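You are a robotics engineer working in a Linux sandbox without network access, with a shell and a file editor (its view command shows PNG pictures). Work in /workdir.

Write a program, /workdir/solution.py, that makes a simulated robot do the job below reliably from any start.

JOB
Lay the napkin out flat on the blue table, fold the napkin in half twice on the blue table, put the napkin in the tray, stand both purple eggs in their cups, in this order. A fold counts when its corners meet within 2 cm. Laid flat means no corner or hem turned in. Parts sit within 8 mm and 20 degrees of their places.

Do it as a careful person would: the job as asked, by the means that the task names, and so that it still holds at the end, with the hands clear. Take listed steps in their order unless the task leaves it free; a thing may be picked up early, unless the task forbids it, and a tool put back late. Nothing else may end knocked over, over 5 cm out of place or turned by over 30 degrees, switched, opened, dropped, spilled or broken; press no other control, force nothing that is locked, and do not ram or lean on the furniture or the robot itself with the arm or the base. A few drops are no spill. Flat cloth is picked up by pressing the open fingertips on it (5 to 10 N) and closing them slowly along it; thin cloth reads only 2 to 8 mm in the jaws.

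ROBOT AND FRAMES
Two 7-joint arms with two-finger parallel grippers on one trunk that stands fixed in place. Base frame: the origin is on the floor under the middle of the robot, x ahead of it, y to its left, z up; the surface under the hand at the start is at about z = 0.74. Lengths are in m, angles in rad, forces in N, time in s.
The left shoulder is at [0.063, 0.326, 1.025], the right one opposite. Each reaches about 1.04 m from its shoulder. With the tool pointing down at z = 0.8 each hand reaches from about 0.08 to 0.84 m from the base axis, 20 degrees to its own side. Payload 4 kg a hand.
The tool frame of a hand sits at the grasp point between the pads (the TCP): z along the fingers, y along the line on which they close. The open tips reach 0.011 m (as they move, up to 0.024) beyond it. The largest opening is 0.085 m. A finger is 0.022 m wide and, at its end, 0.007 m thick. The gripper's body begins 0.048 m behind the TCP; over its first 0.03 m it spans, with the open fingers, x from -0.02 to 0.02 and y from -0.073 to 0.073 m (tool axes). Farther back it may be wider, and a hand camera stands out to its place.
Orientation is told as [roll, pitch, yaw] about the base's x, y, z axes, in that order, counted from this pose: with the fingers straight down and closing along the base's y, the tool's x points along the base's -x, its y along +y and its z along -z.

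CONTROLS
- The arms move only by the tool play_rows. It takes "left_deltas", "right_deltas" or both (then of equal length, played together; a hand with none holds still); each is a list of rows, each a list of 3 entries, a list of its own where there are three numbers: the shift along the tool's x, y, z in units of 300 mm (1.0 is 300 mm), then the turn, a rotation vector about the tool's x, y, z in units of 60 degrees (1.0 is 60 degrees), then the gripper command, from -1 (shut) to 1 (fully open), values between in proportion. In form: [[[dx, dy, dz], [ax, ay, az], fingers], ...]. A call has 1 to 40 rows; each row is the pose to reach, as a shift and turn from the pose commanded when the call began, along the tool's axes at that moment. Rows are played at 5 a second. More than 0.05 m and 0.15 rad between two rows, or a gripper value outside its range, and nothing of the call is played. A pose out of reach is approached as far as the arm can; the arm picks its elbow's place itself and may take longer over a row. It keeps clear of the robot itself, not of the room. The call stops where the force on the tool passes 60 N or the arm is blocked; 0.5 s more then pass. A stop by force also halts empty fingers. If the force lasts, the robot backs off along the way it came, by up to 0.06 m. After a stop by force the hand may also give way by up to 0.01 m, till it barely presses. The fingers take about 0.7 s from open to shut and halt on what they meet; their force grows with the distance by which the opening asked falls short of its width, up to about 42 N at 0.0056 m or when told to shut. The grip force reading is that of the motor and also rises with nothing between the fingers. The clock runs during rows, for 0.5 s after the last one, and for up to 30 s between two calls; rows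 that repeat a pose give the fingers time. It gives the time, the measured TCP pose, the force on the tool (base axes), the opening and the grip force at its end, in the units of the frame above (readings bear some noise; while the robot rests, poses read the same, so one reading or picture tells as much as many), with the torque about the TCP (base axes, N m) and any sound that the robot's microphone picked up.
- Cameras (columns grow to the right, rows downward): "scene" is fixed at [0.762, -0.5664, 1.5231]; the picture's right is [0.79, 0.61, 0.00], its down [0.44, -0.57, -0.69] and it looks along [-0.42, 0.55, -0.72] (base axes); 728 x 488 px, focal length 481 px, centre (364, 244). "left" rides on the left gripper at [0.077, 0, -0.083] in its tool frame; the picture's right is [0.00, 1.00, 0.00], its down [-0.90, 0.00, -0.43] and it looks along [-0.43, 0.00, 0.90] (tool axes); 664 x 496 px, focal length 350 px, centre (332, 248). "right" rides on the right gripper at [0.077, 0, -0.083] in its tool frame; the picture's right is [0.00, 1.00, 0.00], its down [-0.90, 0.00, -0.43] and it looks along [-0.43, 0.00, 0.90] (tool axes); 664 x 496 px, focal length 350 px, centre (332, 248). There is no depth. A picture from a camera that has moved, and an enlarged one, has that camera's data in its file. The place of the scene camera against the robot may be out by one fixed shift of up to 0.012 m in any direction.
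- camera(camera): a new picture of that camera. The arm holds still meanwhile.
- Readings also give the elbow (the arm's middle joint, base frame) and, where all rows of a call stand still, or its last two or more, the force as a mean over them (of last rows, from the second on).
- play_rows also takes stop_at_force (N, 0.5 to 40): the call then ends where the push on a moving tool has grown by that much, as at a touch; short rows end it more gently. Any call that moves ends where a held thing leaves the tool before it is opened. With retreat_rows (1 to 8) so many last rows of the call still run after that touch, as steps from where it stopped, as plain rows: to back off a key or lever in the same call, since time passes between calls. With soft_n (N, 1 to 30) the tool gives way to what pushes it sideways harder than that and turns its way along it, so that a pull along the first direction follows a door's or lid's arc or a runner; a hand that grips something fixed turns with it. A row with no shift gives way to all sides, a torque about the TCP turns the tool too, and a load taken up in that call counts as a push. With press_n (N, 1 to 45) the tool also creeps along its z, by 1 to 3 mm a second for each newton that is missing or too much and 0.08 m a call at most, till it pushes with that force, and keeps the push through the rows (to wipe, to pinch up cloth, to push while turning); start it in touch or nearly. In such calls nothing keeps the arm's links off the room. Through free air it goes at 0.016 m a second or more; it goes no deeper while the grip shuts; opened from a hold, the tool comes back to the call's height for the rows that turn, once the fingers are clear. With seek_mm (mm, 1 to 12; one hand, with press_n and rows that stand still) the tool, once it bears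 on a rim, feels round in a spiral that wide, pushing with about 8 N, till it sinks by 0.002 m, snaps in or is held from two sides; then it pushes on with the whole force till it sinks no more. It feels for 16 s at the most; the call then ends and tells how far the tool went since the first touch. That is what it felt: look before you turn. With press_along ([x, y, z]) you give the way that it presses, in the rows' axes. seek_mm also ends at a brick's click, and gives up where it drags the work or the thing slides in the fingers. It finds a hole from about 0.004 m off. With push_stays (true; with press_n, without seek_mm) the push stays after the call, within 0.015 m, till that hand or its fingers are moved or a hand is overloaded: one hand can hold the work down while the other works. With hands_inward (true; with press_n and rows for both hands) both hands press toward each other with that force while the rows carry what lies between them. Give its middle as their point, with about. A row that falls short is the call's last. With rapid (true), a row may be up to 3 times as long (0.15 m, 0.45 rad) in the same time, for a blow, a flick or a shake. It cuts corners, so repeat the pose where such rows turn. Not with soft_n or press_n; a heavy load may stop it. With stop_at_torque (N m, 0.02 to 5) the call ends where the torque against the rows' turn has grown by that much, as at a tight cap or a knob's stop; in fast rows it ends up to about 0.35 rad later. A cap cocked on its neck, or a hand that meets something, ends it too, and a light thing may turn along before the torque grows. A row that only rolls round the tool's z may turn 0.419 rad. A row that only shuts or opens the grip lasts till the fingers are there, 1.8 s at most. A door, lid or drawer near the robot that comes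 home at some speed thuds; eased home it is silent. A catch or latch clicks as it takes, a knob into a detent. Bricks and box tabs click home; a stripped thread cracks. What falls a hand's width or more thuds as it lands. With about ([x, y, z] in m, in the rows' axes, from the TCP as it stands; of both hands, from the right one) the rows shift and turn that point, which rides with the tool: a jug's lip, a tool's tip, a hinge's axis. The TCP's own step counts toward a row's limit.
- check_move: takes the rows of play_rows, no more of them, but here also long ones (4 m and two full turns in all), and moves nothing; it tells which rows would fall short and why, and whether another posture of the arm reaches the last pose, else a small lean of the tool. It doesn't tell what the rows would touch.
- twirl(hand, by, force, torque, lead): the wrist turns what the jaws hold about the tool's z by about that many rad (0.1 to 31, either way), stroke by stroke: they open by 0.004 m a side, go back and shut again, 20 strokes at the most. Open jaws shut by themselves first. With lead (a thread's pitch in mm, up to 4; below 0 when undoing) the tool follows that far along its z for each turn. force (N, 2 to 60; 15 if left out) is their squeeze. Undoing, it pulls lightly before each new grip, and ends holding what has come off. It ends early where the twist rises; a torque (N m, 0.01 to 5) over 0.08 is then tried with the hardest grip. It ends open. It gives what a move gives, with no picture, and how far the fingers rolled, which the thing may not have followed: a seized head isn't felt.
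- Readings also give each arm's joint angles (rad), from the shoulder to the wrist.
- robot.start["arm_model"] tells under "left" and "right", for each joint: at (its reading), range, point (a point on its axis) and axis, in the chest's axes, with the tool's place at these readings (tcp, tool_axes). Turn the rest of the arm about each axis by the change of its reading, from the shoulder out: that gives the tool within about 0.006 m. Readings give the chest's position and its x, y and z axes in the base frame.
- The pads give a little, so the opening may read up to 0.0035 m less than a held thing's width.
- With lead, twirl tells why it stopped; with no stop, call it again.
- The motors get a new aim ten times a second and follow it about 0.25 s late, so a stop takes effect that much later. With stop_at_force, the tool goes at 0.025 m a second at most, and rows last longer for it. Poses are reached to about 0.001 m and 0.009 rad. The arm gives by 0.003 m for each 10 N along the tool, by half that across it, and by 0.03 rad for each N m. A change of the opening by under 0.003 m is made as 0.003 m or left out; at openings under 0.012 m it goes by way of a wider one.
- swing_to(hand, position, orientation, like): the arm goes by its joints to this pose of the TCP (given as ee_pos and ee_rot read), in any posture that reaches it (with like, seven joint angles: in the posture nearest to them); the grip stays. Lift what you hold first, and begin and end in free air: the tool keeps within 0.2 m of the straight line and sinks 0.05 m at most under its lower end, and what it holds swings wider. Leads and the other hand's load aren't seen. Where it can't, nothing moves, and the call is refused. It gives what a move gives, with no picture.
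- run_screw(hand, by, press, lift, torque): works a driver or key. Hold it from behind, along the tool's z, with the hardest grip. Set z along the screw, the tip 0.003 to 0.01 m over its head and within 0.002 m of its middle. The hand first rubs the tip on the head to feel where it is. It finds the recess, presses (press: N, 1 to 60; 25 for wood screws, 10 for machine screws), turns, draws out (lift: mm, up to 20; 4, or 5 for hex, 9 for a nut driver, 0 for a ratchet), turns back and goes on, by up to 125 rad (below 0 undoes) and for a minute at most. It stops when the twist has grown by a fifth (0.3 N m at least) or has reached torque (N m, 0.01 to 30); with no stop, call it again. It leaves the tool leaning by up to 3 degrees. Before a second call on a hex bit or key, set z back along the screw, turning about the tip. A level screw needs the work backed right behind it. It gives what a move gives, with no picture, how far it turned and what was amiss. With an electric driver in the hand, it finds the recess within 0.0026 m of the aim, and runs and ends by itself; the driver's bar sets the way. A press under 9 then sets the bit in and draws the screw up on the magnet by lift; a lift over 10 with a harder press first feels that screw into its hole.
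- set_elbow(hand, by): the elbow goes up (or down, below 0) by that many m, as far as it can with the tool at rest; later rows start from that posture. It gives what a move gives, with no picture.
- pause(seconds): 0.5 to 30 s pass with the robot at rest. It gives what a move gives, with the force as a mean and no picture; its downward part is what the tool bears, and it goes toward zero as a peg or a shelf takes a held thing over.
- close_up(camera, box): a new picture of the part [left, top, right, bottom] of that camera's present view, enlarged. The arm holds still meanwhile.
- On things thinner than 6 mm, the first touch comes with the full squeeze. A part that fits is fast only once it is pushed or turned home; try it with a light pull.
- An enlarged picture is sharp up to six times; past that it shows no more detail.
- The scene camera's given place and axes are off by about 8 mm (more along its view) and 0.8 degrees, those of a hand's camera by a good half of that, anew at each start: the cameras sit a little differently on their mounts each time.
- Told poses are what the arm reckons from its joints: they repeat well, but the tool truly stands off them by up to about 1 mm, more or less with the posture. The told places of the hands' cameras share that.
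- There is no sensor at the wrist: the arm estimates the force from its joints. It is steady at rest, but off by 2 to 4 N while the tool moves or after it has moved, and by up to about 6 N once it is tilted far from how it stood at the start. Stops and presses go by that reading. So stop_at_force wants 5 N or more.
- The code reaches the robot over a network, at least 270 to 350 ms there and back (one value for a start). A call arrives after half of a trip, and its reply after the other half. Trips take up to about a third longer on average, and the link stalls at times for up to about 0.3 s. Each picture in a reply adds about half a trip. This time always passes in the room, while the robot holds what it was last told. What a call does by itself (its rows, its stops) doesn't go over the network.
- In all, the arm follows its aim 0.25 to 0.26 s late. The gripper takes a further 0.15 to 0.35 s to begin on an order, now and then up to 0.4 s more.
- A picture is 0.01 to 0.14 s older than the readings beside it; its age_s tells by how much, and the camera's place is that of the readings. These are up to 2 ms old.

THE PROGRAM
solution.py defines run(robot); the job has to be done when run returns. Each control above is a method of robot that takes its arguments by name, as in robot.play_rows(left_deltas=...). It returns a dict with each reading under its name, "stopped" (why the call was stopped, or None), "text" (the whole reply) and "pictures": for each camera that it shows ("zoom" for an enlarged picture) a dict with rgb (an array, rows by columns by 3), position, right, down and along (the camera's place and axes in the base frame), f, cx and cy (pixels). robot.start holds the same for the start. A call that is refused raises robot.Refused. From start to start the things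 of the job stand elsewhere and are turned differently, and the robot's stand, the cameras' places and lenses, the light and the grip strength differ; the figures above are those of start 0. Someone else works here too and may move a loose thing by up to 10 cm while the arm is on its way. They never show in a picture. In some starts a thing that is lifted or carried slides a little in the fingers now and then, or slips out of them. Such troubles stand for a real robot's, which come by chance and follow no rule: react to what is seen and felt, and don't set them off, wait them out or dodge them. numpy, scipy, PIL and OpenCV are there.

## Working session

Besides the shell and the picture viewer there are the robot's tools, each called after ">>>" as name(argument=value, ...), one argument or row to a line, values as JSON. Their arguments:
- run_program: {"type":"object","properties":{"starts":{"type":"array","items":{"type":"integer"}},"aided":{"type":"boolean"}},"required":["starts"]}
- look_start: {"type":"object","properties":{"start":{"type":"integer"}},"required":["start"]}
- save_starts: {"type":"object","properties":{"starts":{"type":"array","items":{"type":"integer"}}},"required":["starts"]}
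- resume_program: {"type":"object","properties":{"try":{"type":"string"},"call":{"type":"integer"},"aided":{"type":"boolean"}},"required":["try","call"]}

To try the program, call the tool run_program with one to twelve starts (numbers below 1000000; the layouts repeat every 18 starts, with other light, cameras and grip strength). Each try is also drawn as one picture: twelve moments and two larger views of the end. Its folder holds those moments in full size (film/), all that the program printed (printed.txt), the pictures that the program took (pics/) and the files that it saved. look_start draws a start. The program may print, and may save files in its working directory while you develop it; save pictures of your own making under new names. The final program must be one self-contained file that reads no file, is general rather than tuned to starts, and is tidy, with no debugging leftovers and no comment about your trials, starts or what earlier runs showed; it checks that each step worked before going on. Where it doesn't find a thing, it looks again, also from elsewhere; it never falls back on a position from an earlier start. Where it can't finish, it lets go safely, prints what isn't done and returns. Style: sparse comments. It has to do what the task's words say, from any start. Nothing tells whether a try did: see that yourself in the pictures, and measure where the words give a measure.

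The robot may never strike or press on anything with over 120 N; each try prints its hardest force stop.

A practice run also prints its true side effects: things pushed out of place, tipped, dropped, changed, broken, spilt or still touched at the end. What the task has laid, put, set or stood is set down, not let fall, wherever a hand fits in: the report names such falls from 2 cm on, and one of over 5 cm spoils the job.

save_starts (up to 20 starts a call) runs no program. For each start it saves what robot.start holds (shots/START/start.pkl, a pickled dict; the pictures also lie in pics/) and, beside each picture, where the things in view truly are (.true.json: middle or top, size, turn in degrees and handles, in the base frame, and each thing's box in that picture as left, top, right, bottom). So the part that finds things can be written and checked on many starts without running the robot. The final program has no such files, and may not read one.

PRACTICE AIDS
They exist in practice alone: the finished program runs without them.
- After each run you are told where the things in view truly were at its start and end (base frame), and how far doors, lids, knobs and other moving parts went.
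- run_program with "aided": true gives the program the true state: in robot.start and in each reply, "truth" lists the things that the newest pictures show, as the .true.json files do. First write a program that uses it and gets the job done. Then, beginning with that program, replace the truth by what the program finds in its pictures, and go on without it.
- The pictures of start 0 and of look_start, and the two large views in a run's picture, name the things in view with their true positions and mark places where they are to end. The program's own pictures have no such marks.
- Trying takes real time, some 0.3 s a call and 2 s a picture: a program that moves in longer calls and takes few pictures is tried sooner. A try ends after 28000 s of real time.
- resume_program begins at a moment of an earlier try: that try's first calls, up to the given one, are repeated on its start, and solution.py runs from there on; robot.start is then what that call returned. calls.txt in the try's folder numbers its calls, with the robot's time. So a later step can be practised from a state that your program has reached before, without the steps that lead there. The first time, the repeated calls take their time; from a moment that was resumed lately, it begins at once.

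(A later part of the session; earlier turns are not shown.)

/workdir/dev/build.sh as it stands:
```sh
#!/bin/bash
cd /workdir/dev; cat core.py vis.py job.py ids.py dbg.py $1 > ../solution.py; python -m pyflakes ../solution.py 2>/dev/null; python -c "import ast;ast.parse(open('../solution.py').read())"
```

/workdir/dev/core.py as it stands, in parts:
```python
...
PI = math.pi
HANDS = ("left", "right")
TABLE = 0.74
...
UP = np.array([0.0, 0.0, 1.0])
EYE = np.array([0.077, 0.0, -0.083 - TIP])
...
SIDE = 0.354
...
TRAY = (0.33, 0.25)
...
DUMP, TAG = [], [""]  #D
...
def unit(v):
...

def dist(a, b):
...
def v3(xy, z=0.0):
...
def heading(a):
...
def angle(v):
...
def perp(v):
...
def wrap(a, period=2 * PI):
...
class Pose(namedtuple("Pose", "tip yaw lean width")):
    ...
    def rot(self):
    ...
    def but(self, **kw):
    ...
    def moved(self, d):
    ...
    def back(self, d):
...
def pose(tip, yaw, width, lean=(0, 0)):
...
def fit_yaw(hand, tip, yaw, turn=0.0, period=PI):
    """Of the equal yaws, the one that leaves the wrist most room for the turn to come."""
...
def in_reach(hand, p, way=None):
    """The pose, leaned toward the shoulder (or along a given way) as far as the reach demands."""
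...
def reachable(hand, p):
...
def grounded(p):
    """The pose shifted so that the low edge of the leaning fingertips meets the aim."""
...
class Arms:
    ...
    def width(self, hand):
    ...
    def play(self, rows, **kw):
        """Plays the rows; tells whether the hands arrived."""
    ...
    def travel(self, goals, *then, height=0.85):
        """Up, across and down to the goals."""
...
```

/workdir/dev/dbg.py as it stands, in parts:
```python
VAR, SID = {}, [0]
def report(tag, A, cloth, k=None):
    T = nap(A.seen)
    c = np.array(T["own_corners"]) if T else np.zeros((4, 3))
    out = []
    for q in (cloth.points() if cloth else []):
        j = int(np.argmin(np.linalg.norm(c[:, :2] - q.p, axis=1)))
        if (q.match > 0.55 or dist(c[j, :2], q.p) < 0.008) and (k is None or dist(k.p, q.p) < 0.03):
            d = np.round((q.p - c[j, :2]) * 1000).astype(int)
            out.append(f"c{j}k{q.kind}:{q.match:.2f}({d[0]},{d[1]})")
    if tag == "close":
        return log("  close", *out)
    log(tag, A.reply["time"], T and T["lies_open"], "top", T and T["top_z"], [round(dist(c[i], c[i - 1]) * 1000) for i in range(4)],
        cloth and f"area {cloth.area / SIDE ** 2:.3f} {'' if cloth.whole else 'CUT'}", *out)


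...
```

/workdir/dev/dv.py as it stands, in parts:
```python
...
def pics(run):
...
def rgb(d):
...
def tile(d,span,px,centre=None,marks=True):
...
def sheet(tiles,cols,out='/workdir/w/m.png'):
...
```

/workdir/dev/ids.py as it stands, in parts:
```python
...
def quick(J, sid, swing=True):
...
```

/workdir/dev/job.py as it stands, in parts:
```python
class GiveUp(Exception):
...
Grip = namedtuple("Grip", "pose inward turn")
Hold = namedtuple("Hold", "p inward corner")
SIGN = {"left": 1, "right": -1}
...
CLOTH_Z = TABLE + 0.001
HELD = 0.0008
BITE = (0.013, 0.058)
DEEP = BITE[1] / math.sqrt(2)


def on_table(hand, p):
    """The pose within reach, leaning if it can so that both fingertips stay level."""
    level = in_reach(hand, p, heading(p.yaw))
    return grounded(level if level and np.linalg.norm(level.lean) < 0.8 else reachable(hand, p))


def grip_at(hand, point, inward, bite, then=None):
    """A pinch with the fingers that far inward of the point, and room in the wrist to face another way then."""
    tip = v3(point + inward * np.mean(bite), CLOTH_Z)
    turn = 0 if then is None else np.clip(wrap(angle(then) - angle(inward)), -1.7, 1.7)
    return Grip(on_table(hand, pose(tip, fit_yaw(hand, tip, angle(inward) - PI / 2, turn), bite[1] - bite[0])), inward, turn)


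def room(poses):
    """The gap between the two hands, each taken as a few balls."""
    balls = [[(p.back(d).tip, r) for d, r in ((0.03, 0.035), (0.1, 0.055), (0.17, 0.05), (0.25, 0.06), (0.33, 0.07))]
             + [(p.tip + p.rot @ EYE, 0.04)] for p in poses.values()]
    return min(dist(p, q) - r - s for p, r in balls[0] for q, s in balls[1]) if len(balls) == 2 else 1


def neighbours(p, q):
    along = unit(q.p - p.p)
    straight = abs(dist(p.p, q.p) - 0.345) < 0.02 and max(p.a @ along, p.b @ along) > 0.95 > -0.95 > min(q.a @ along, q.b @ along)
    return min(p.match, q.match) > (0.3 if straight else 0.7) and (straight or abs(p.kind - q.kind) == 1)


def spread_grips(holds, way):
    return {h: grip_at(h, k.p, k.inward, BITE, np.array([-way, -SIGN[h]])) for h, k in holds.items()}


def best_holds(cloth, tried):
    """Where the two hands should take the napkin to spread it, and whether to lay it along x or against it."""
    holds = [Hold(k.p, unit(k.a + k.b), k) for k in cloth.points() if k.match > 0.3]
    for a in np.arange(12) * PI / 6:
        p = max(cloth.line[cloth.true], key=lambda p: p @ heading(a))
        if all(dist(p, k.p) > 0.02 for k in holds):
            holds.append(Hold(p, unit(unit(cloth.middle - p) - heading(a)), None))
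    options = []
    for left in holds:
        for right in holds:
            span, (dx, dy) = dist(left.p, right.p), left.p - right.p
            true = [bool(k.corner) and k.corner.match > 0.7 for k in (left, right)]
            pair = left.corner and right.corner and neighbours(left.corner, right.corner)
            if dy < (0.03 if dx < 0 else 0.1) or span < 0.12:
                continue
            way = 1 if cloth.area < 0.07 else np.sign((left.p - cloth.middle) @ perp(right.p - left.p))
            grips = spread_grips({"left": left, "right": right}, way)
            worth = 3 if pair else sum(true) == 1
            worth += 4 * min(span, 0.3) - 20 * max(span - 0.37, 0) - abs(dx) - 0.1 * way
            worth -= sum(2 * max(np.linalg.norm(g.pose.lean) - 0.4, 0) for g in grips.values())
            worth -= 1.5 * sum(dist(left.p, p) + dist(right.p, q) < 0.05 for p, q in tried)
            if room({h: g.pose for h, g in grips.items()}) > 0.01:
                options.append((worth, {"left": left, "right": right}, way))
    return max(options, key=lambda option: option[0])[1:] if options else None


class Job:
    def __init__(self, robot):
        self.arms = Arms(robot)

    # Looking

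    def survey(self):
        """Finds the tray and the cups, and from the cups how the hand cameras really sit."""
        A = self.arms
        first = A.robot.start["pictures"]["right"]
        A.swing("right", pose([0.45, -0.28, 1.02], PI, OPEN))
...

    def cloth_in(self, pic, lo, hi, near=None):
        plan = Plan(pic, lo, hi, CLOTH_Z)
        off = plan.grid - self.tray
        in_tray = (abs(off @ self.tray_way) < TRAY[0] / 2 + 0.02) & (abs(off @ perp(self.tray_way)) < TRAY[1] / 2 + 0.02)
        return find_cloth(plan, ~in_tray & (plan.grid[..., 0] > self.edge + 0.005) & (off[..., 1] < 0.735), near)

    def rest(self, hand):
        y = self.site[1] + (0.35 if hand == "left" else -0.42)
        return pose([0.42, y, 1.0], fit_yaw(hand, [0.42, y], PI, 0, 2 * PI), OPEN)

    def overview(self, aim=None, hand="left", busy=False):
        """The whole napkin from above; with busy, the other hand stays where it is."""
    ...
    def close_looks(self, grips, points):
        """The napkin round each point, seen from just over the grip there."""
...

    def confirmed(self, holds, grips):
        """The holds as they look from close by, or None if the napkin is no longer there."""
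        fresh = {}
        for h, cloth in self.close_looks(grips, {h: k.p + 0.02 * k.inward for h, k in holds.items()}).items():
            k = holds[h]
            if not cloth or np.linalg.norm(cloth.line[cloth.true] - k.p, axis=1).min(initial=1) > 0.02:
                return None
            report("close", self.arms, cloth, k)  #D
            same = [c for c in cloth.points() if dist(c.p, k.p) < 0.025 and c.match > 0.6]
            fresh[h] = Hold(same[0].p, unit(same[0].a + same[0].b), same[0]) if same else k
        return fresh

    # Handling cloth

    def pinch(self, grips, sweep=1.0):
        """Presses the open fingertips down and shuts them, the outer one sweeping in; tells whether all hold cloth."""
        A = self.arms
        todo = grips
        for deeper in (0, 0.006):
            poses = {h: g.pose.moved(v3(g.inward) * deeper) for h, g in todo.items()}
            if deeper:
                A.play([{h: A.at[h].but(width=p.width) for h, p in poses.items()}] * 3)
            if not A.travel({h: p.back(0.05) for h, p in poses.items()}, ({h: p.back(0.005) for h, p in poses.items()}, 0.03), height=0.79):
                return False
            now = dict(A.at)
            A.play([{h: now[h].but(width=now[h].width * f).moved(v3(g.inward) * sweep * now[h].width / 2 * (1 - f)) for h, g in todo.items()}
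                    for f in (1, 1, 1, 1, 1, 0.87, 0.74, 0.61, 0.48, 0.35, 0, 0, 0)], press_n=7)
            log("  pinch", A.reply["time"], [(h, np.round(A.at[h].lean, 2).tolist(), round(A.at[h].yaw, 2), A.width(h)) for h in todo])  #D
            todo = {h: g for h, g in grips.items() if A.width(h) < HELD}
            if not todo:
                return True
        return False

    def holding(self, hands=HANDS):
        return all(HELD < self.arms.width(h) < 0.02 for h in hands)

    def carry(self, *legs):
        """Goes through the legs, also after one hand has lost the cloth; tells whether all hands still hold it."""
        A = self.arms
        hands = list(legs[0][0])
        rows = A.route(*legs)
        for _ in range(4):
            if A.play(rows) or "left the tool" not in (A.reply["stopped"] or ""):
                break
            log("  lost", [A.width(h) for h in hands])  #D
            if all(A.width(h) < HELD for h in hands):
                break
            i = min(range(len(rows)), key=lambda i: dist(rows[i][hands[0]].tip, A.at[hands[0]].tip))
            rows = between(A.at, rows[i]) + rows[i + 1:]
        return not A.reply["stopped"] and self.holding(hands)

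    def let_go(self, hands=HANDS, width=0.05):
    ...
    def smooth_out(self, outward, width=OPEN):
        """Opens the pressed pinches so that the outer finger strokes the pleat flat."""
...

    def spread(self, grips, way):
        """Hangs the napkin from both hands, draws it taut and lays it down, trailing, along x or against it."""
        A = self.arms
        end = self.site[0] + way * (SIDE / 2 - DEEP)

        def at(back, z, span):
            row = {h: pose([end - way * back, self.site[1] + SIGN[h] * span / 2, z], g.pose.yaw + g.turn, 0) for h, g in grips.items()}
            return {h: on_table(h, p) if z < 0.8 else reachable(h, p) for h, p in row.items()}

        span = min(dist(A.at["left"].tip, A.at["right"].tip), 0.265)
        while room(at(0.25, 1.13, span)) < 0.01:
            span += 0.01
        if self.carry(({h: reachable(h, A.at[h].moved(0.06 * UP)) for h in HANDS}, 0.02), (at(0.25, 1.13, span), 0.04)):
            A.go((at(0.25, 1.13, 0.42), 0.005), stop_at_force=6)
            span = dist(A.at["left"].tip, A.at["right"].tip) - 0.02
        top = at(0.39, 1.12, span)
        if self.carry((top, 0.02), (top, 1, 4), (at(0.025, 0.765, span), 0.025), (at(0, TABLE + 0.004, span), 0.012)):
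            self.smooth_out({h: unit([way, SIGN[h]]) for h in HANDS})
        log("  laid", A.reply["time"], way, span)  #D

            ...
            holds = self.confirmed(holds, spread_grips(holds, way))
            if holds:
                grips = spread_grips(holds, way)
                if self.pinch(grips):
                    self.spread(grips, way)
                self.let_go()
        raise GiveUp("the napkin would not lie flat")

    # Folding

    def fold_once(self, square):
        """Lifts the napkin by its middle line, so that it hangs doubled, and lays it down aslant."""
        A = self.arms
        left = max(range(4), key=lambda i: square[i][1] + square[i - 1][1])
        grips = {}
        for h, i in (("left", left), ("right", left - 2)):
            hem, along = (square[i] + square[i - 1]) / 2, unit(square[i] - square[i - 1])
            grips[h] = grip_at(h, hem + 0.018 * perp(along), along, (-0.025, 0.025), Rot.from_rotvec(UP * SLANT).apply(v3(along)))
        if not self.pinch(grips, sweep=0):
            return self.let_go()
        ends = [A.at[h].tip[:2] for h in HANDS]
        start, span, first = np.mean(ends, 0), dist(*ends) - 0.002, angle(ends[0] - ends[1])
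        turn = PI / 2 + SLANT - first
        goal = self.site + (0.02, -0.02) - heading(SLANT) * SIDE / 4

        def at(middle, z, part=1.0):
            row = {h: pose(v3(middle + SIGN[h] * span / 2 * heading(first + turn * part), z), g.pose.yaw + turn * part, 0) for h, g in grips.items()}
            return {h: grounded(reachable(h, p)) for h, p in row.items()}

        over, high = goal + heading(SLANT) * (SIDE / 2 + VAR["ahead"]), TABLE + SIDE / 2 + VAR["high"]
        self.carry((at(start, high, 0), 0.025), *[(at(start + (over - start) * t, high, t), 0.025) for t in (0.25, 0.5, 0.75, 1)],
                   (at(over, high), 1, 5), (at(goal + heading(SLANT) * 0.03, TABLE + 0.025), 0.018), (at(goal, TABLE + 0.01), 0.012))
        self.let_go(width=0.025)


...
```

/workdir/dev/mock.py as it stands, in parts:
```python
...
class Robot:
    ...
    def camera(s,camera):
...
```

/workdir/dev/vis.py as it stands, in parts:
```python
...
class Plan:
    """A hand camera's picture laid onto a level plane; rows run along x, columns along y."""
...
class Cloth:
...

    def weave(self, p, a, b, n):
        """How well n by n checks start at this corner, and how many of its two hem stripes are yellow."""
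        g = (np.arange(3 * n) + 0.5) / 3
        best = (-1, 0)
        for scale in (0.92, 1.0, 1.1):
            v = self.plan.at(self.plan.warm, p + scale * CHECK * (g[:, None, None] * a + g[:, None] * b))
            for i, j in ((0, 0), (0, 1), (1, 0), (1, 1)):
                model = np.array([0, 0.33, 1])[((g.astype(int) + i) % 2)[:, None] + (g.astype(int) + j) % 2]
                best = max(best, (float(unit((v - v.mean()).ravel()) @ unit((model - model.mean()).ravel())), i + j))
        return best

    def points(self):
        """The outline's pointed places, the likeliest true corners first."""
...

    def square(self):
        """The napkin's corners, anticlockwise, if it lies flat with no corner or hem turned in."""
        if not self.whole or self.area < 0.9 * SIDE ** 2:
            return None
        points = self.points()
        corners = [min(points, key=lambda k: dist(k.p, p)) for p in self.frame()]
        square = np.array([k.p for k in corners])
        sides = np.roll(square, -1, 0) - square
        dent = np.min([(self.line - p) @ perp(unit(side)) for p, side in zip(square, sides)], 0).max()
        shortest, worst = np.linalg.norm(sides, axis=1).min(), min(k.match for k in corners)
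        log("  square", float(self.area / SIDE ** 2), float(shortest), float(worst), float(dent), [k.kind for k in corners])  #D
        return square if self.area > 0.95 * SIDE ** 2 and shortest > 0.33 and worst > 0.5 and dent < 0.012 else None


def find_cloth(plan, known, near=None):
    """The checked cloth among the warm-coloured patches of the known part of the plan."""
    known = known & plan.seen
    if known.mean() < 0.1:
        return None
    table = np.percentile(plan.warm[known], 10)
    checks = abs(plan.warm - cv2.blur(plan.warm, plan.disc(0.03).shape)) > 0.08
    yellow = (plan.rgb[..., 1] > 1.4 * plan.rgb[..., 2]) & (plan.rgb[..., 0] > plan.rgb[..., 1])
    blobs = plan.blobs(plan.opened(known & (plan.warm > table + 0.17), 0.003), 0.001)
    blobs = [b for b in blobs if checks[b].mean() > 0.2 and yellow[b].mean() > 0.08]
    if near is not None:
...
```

View /workdir/w/m.png

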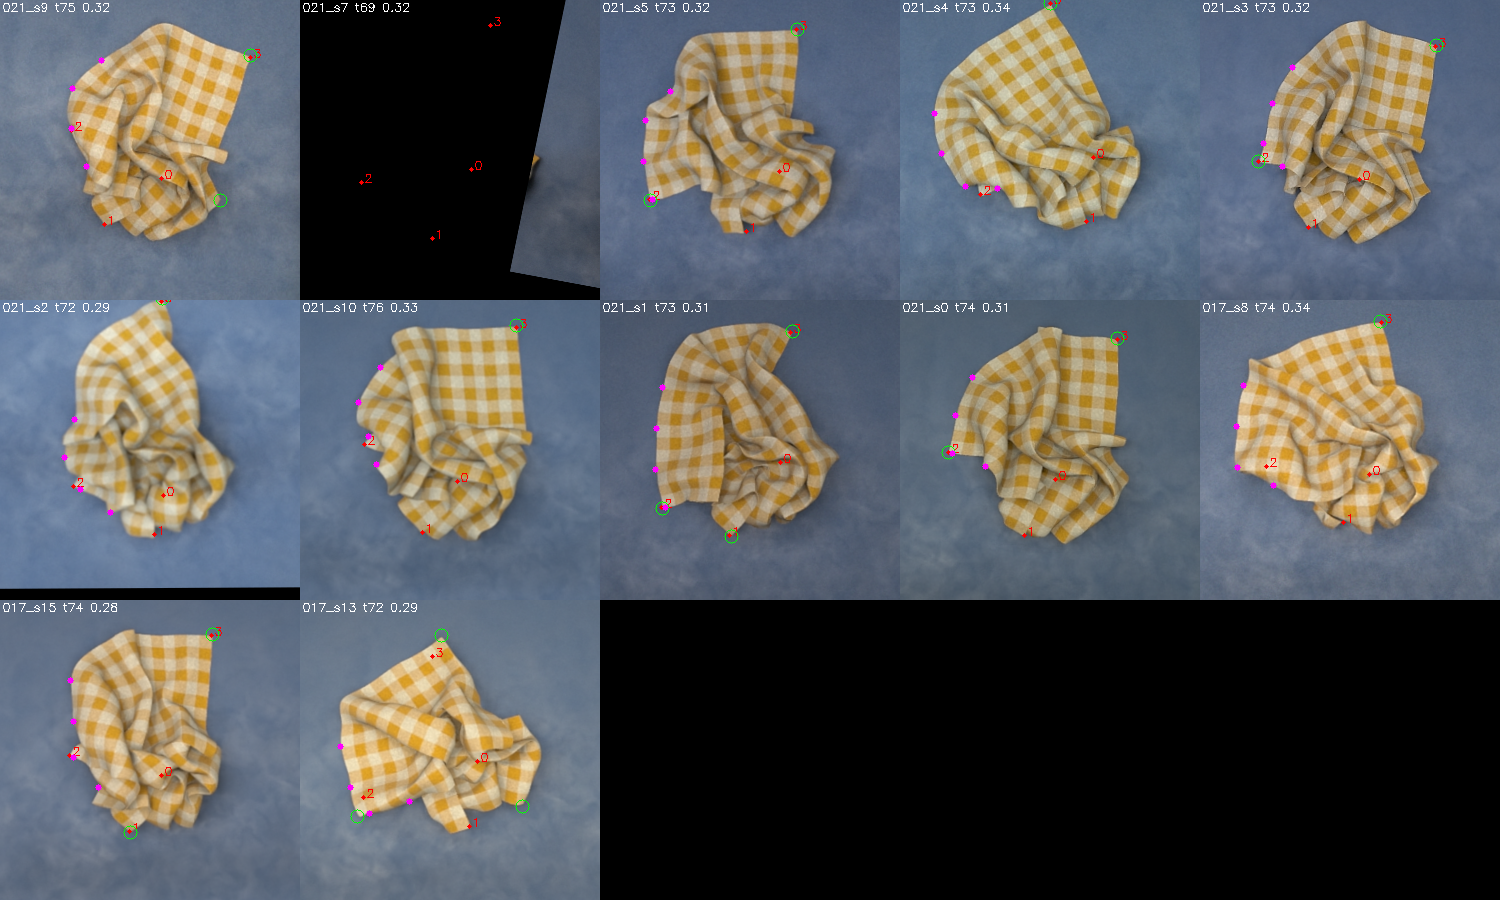

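```bash
cd /workdir/dev; cp job.py job_021.py; python - <<'EOF'
import re
v=open('vis.py').read()
v=v.replace('''    def weave(self, p, a, b, n):''','''    def index(self, p):
        return int(np.linalg.norm(self.line - p, axis=1).argmin())

    def gap(self, p):
        return dist(self.line[self.index(p)], p)

    def edge(self, p):
        """The place on the outline nearest to p, and the way inward from it."""
        part = self.line.take(self.index(p) + np.arange(-13, 14), axis=0, mode="wrap")
        return part.mean(0), perp(unit(part[-8:].mean(0) - part[:8].mean(0)))

    def weave(self, p, a, b, n):''')
i=v.index('    def square(self):'); j=v.index('def find_cloth')
v=v[:i]+'''    def square(self):
        """The napkin's corners, anticlockwise, if it lies flat with no corner or hem turned in."""
        if not self.whole or self.area < 0.9 * SIDE ** 2:
            return None
        square = self.frame()
        sides = np.roll(square, -1, 0) - square
        dent = np.min([(self.line - p) @ perp(unit(side)) for p, side in zip(square, sides)], 0).max()
        shortest, bluntest = np.linalg.norm(sides, axis=1).min(), max(self.gap(p) for p in square)
        log("  square", float(self.area / SIDE ** 2), float(shortest), [round(1000 * self.gap(p)) for p in square], float(dent))  #D
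        return square if self.area > 0.96 * SIDE ** 2 and shortest > 0.338 and bluntest < 0.0105 and dent < 0.011 else None


'''+v[j:]
open('vis.py','w').write(v)

s=open('job.py').read()
s=s.replace('Hold = namedtuple("Hold", "p inward corner")','Hold = namedtuple("Hold", "p inward corner aside")')
s=s.replace('''BITE = (0.013, 0.058)
DEEP = BITE[1] / math.sqrt(2)
''','''BITE = (-0.006, 0.037)
INSET = 0.03
''')
i=s.index('def on_table'); j=s.index('def room')
s=s[:i]+'''def on_table(hand, p):
    """The pose within reach, leaning if it can so that both fingertips stay level."""
    level = in_reach(hand, p, heading(p.yaw))
    return grounded(level if level and np.linalg.norm(level.lean) < 0.8 else reachable(hand, p))


def awkward(p):
    """How ill the pose suits a pinch: by its lean, by uneven fingertips and by a low camera."""
    return (2 * max(np.linalg.norm(p.lean) - 0.3, 0) + 30 * max(abs(p.rot[2, 1]) - 0.07, 0)
            + 200 * max(0.05 - (p.rot @ EYE)[2], 0))


def grip_at(hand, point, inward, bite=BITE, then=None):
    """A pinch with the fingers that far inward of the point, and room in the wrist to face another way then."""
    tip = v3(point + inward * np.mean(bite), CLOTH_Z)
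    turn = 0 if then is None else np.clip(wrap(angle(then) - angle(inward)), -1.7, 1.7)
    p = on_table(hand, pose(tip, fit_yaw(hand, tip, angle(inward) - PI / 2, turn), bite[1] - bite[0]))
    return Grip(p.but(lean=p.lean - 0.04 * inward * (sum(bite) > 0)), inward, turn)


'''+s[j:]
i=s.index('def neighbours'); j=s.index('class Job')
s=s[:i]+'''def spread_grips(holds, way):
    return {h: grip_at(h, k.p, k.inward, then=[0, -SIGN[h]] if k.aside else [-way, 0]) for h, k in holds.items()}


def hem_stretches(cloth):
    """Stretches of the outline, anticlockwise, that may be one hem: worth, length, and the holds at either end."""
    line, n = cloth.line, len(cloth.line)

    def plain(i):
        return [Hold(*cloth.edge(line[i % n]), None, False)]

    def by(k, lead, side):
        return [Hold(*cloth.edge(k.p + INSET * hem), k.p, hem is side) for hem in (lead, side)]

    corners = [k for k in cloth.points() if k.match > 0.6]
    for k in corners:
        i = cloth.index(k.p)
        yield 1, 0.23, by(k, k.a, k.b), plain(i + 270)
        yield 1, 0.23, plain(i - 270), by(k, k.b, k.a)
        for m in corners:
            run = (cloth.index(m.p) - i) % n
            if abs(k.kind - m.kind) == 1 or 320 < run < 1100 * dist(k.p, m.p) < 400:
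                yield 3 if 250 < run < 420 else 1.5, SIDE - 2 * INSET, by(k, k.a, k.b), by(m, m.b, m.a)
    if cloth.whole and cloth.area > 0.8 * SIDE ** 2:
        frame = cloth.frame()
        for p, q in zip(frame, np.roll(frame, -1, 0)):
            ends = [[Hold(*cloth.edge(r), None, False)] for r in (p + INSET * unit(q - p), q - INSET * unit(q - p))]
            yield 2.9 - 20 * (cloth.gap(p) + cloth.gap(q)), min(dist(ends[0][0].p, ends[1][0].p), SIDE - 2 * INSET), *ends
    for i in range(0, n, 40):
        yield 0, 0.22, plain(i), plain(i + 240)


def best_holds(cloth, spent, clear):
    """Where the hands should take the napkin, how far apart to draw them, and whether to lay it along x or against it."""
    options = []
    for worth, span, firsts, seconds in hem_stretches(cloth):
        for first, second, way in itertools.product(firsts, seconds, (1, -1)):
            holds = dict(zip(HANDS, (second, first)[::way]))
            chord, (dx, dy) = dist(first.p, second.p), holds["left"].p - holds["right"].p
            if dy < (0.03 if dx < 0 else 0.1) or not all(cloth.true[cloth.index(k.p)] and clear(k.p) for k in holds.values()):
                continue
            poses = {h: g.pose for h, g in spread_grips(holds, way).items()}
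            score = worth + 4 * chord - abs(dx) - 0.5 * (first.aside + second.aside) - sum(map(awkward, poses.values()))
            score -= 0.8 * sum(dist(holds["left"].p, p) + dist(holds["right"].p, q) < 0.1 for p, q in spent)
            if room(poses) > 0.01:
                options.append((score, holds, max(span - 0.005, min(chord, 0.28)), way))
    return max(options, key=lambda option: option[0])[1:] if options else None


'''+s[j:]
i=s.index('    def cloth_in'); j=s.index('    def rest')
s=s[:i]+'''    def over_tray(self, xy, margin):
        off = xy - self.tray
        return (abs(off @ self.tray_way) < TRAY[0] / 2 + margin) & (abs(off @ perp(self.tray_way)) < TRAY[1] / 2 + margin)

    def cloth_in(self, pic, lo, hi, near=None):
        plan = Plan(pic, lo, hi, CLOTH_Z)
        x, y = plan.grid.transpose(2, 0, 1)
        return find_cloth(plan, ~self.over_tray(plan.grid, 0.02) & (x > self.edge + 0.005) & (y < self.tray[1] + 0.735), near)

'''+s[j:]
i=s.index('    def confirmed'); j=s.index('    def holding')
s=s[:i]+'''    def confirmed(self, holds, grips):
        """The holds as they look from close by, or None if the napkin is no longer there."""
        fresh = {}
        for h, cloth in self.close_looks(grips, {h: k.p + 0.01 * k.inward for h, k in holds.items()}).items():
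            k = holds[h]
            if not cloth or cloth.gap(k.p) > 0.012:
                return None
            same = [c.p - k.corner for c in cloth.points() if k.corner is not None and dist(c.p, k.corner) < 0.015 and c.match > 0.6]
            p, inward = cloth.edge(k.p + sum(same[:1]))
            fresh[h] = k._replace(p=p, inward=inward if inward @ k.inward > 0.9 else k.inward)
        return fresh

    # Handling cloth

    def pinch(self, grips, sweep=1.0, thick=(HELD, 0.02)):
        """Presses the open fingertips down and shuts them, the outer one sweeping in; tells whether all hold cloth."""
        A = self.arms
        todo = grips
        for wider in (0, 0.006):
            poses = {h: g.pose.moved(v3(g.inward) * sweep * wider / 2).but(width=g.pose.width + wider) for h, g in todo.items()}
            if wider:
                self.smooth_out({h: -sweep * g.inward for h, g in todo.items()}, max(p.width for p in poses.values()))
            if not A.travel({h: p.back(0.04) for h, p in poses.items()}, ({h: p.back(0.005) for h, p in poses.items()}, 0.03), height=0.78):
                return False
            now = dict(A.at)
            A.play([{h: now[h].but(width=now[h].width * f).moved(v3(g.inward) * sweep * now[h].width / 2 * (1 - f)) for h, g in todo.items()}
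                    for f in (1, 1, 1, 1, 1, 0.87, 0.74, 0.61, 0.48, 0.35, 0, 0, 0)], press_n=7)
            log("  pinch", A.reply["time"], [(h, np.round(A.at[h].lean, 2).tolist(), round(A.at[h].yaw, 2), A.width(h)) for h in todo])  #D
            todo = {h: g for h, g in grips.items() if not thick[0] < A.width(h) < thick[1]}
            if not todo:
                break
        return self.holding(grips)

'''+s[j:]
s=s.replace('''    def carry(self, *legs):''','''    def carry(self, *legs, **kw):''').replace("if A.play(rows) or","if A.play(rows, **kw) or")
i=s.index('    def spread(self'); j=s.index('    # Folding')
s=s[:i]+'''    def spread(self, holds, grips, span, way):
        """Hangs the napkin from both hands and lays it down, trailing, along x or against it."""
        A = self.arms
        end = self.site[0] + way * (SIDE / 2 - BITE[1])

        def at(back, z):
            row = {h: pose([end - way * back, self.site[1] + SIGN[h] * span / 2, z], g.pose.yaw + g.turn, 0) for h, g in grips.items()}
            return {h: on_table(h, p) if z < 0.8 else reachable(h, p) for h, p in row.items()}

        while room(at(0.25, 1.13)) < 0.01:
            span += 0.01
        top = at(0.39, 1.085)
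        lift = [({h: reachable(h, A.at[h].moved(0.06 * UP)) for h in HANDS}, 0.02), (at(0.25, 1.13), 0.04), (top, 0.02), (top, 1, 5)]
        down = (at(0.025, 0.765), 0.025), (at(0, TABLE + 0.004), 0.012)
        if VAR.get("fast"):
            held = self.carry(*lift, (at(0.17, 0.93), 0.1), (at(0.08, 0.83), 0.06), *down, rapid=True)
        else:
            held = self.carry(*lift, (at(0.37, 1.07), 0.025), (at(0.27, 1.035), 0.025), *down)
        if held:
            self.smooth_out({h: np.array([0, SIGN[h]] if k.aside else [way, 0]) for h, k in holds.items()})
        log("  laid", A.reply["time"], way, span, held)  #D

    def flatten(self):
        """Gives the four corners of the napkin once it lies flat."""
        A = self.arms
        aim, spent = self.site + (0.06, 0), []
        for cycle in range(VAR.get("cycles", 9)):
            cloth = self.overview(aim)
            aim, square = None, cloth.square()
            if square is not None and not VAR.get("more"):
                return square
            choice = best_holds(cloth, spent, lambda p: not self.over_tray(p, 0.03))
            if not choice:
                raise GiveUp("no hold")
            holds, span, way = choice
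            VAR["fast"] = (SID[0] // 2 + cycle) % 2 * (cycle > 0)  #D
            TAG[0] = f"fast{VAR['fast']} w{way}"  #D
            log("CYCLE", TAG[0], span, *[x for k in holds.values() for x in (k.p, "-CS"[(k.corner is not None) + k.aside])])  #D
            holds = self.confirmed(holds, spread_grips(holds, way))
            if holds:
                grips = spread_grips(holds, way)
                if self.pinch(grips):
                    self.spread(holds, grips, span, way)
                    spent = []
                spent.append([A.at[h].tip[:2] for h in HANDS])
                self.let_go()
        if VAR.get("more"):  #D
            return self.overview().square()  #D
        raise GiveUp("the napkin would not lie flat")

'''+s[j:]
s=s.replace("along, (-0.025, 0.025), Rot","along, (-0.025, 0.025), Rot")
open('job.py','w').write(s)
c=open('core.py').read()
open('core.py','w').write("import itertools\n"+c)
d=open('dbg.py').read()
d=d.replace('''[round(dist(c[i], c[i - 1]) * 1000) for i in range(4)],
''','''[round(dist(c[i], c[i - 1]) * 1000) for i in range(4)], "z", np.round((c[:, 2] - TABLE) * 1000).astype(int),
''')
open('dbg.py','w').write(d)
EOF
cat > m2.py <<'EOF'


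def main(robot):
    J = Job(robot); A = J.arms
    VAR.update(cycles=3, more=True)
    quick(J, SID[0])
    J.flatten()
EOF
./build.sh m2.py
cat > t8.py <<'EOF'
from dv import *
import time
VAR={}
exec(open('job.py').read())
def log(*a): pass
tiles=[]
for r in sys.argv[2:]:
    for d in pics(r):
        if not(d['nap'] and d['pic']['position'][2]>1.2 and eval(sys.argv[1],globals(),dict(d=d,t=d['time']))): continue
        pic=rgb(d); c=np.array(d['nap']['centre'][:2])
        pl=Plan(pic,c-0.3,c+0.3,0.741); cl=find_cloth(pl,pl.seen,c)
        if not cl: continue
        t=time.time(); ch=best_holds(cl,[],lambda p:True); t=time.time()-t
        d['tag']=f"{t:.1f}s"+(f" {ch[1]:.3f} {ch[2]}" if ch else '')+(' FLAT' if cl.square() is not None else '')
        im=tile(d,0.48,250)
        def P(p): 
            q=(p-c+0.24)/0.48*250; return int(249-q[1]),int(249-q[0])
        if ch:
            for h,k in ch[0].items(): cv2.line(im,P(k.p-0.006*k.inward),P(k.p+0.037*k.inward),(0,255,0) if h=='left' else (255,0,255),3)
        tiles.append(im)
sheet(tiles[:36],6)
EOF
python t8.py "t>69" ../runs/021_start{1,2,10,4,9}
```

```text
(no output)
```

View /workdir/w/m.png

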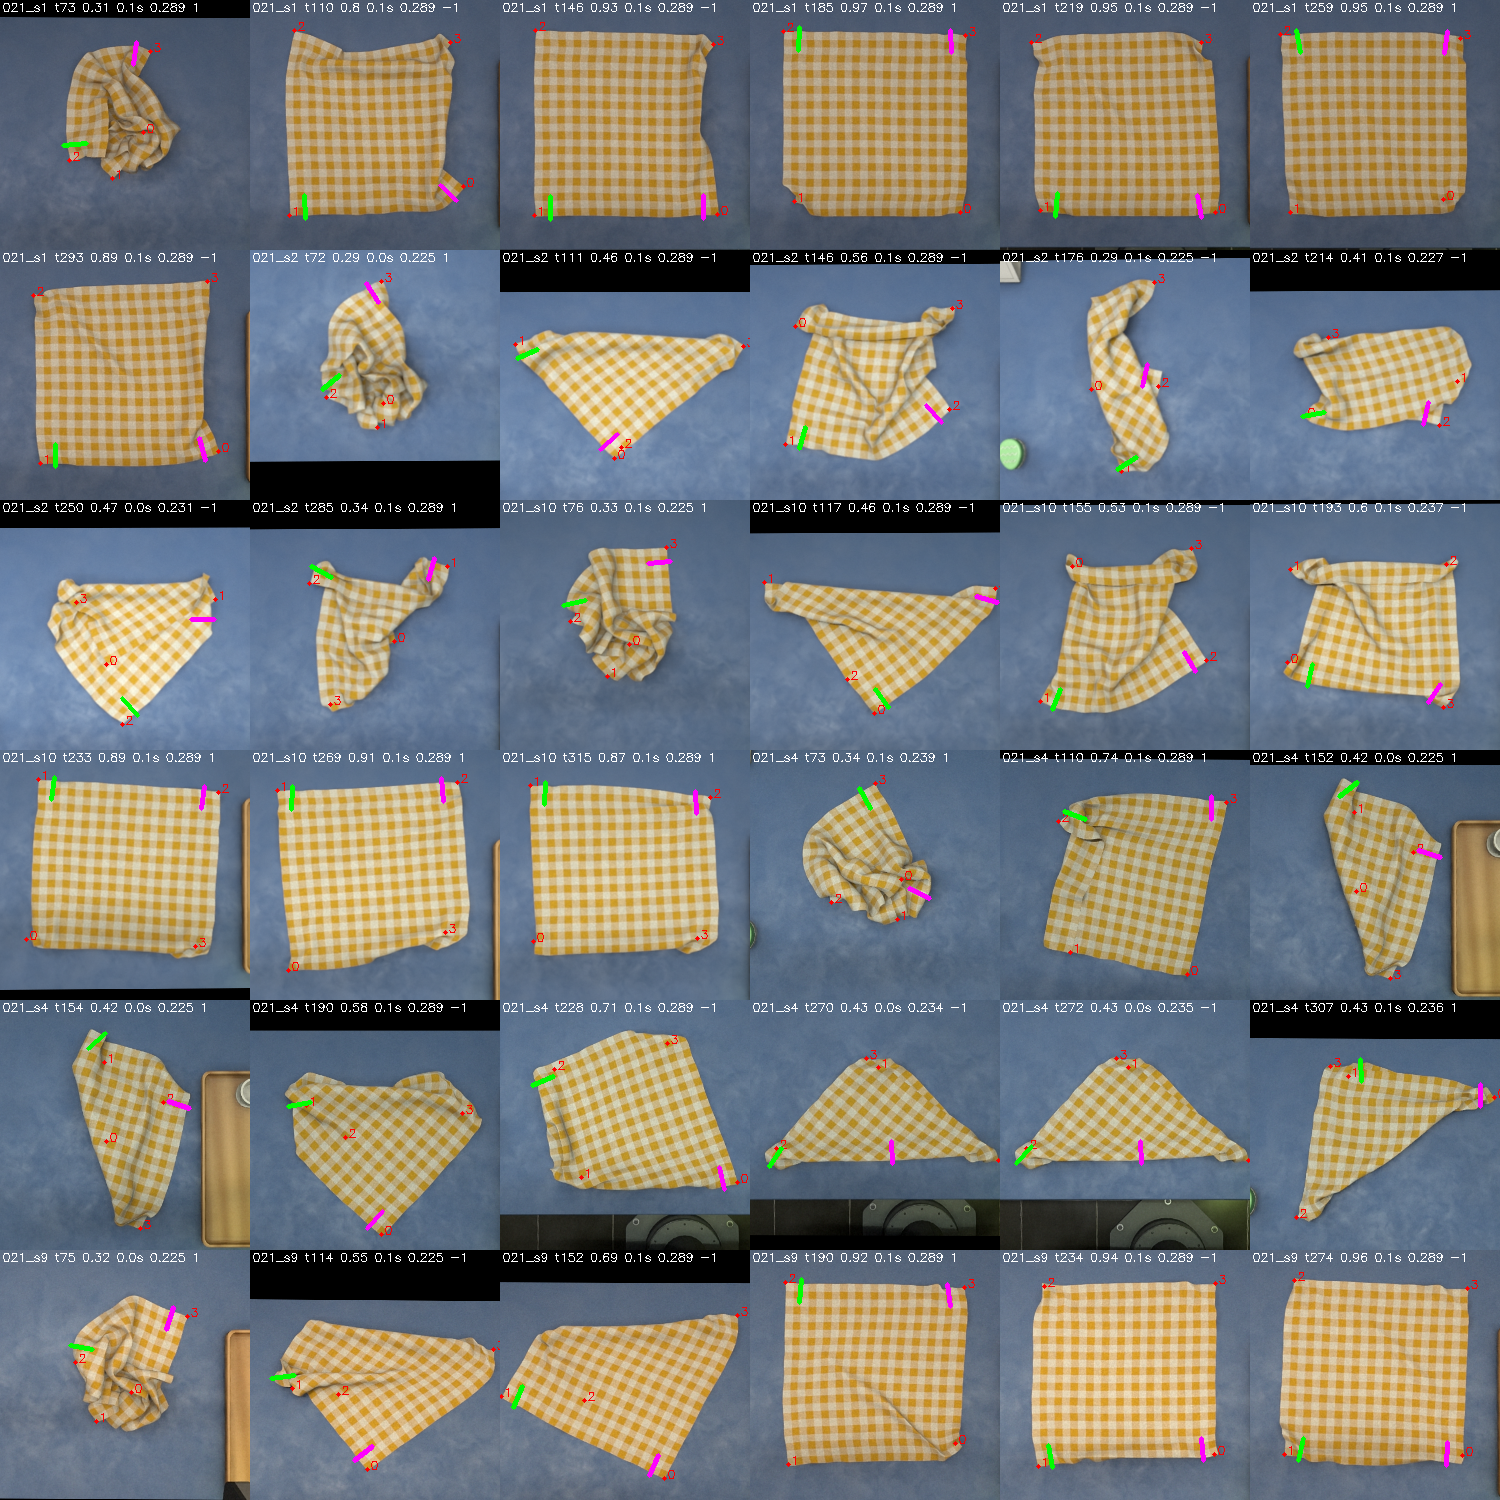

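```bash
cd /workdir/dev; python - <<'EOF'
s=open('job.py').read()
s=s.replace('''    def plain(i):
        return [Hold(*cloth.edge(line[i % n]), None, False)]
''','''    hull = cv2.convexHull(line.astype(np.float32))
    dents = np.array([cv2.pointPolygonTest(hull, p, True) for p in line.tolist()])

    def smooth(i, run):
        return -40 * dents.take(i + np.arange(run), mode="wrap").max()

    def plain(i):
        return [Hold(*cloth.edge(line[i % n]), None, False)]
''')
s=s.replace("yield 1, 0.23, by(k, k.a, k.b), plain(i + 270)","yield 1.5 + smooth(i, 270), 0.23, by(k, k.a, k.b), plain(i + 270)")
s=s.replace("yield 1, 0.23, plain(i - 270), by","yield 1.5 + smooth(i - 270, 270), 0.23, plain(i - 270), by")
s=s.replace("yield 0, 0.22, plain(i)","yield smooth(i, 240), 0.22, plain(i)")
s=s.replace('''    line, n = cloth.line, len(cloth.line)

    hull''','''    line, n = cloth.line, len(cloth.line)
    hull''')
open('job.py','w').write(s)
EOF
./build.sh m2.py
```

```text
(no output)
```

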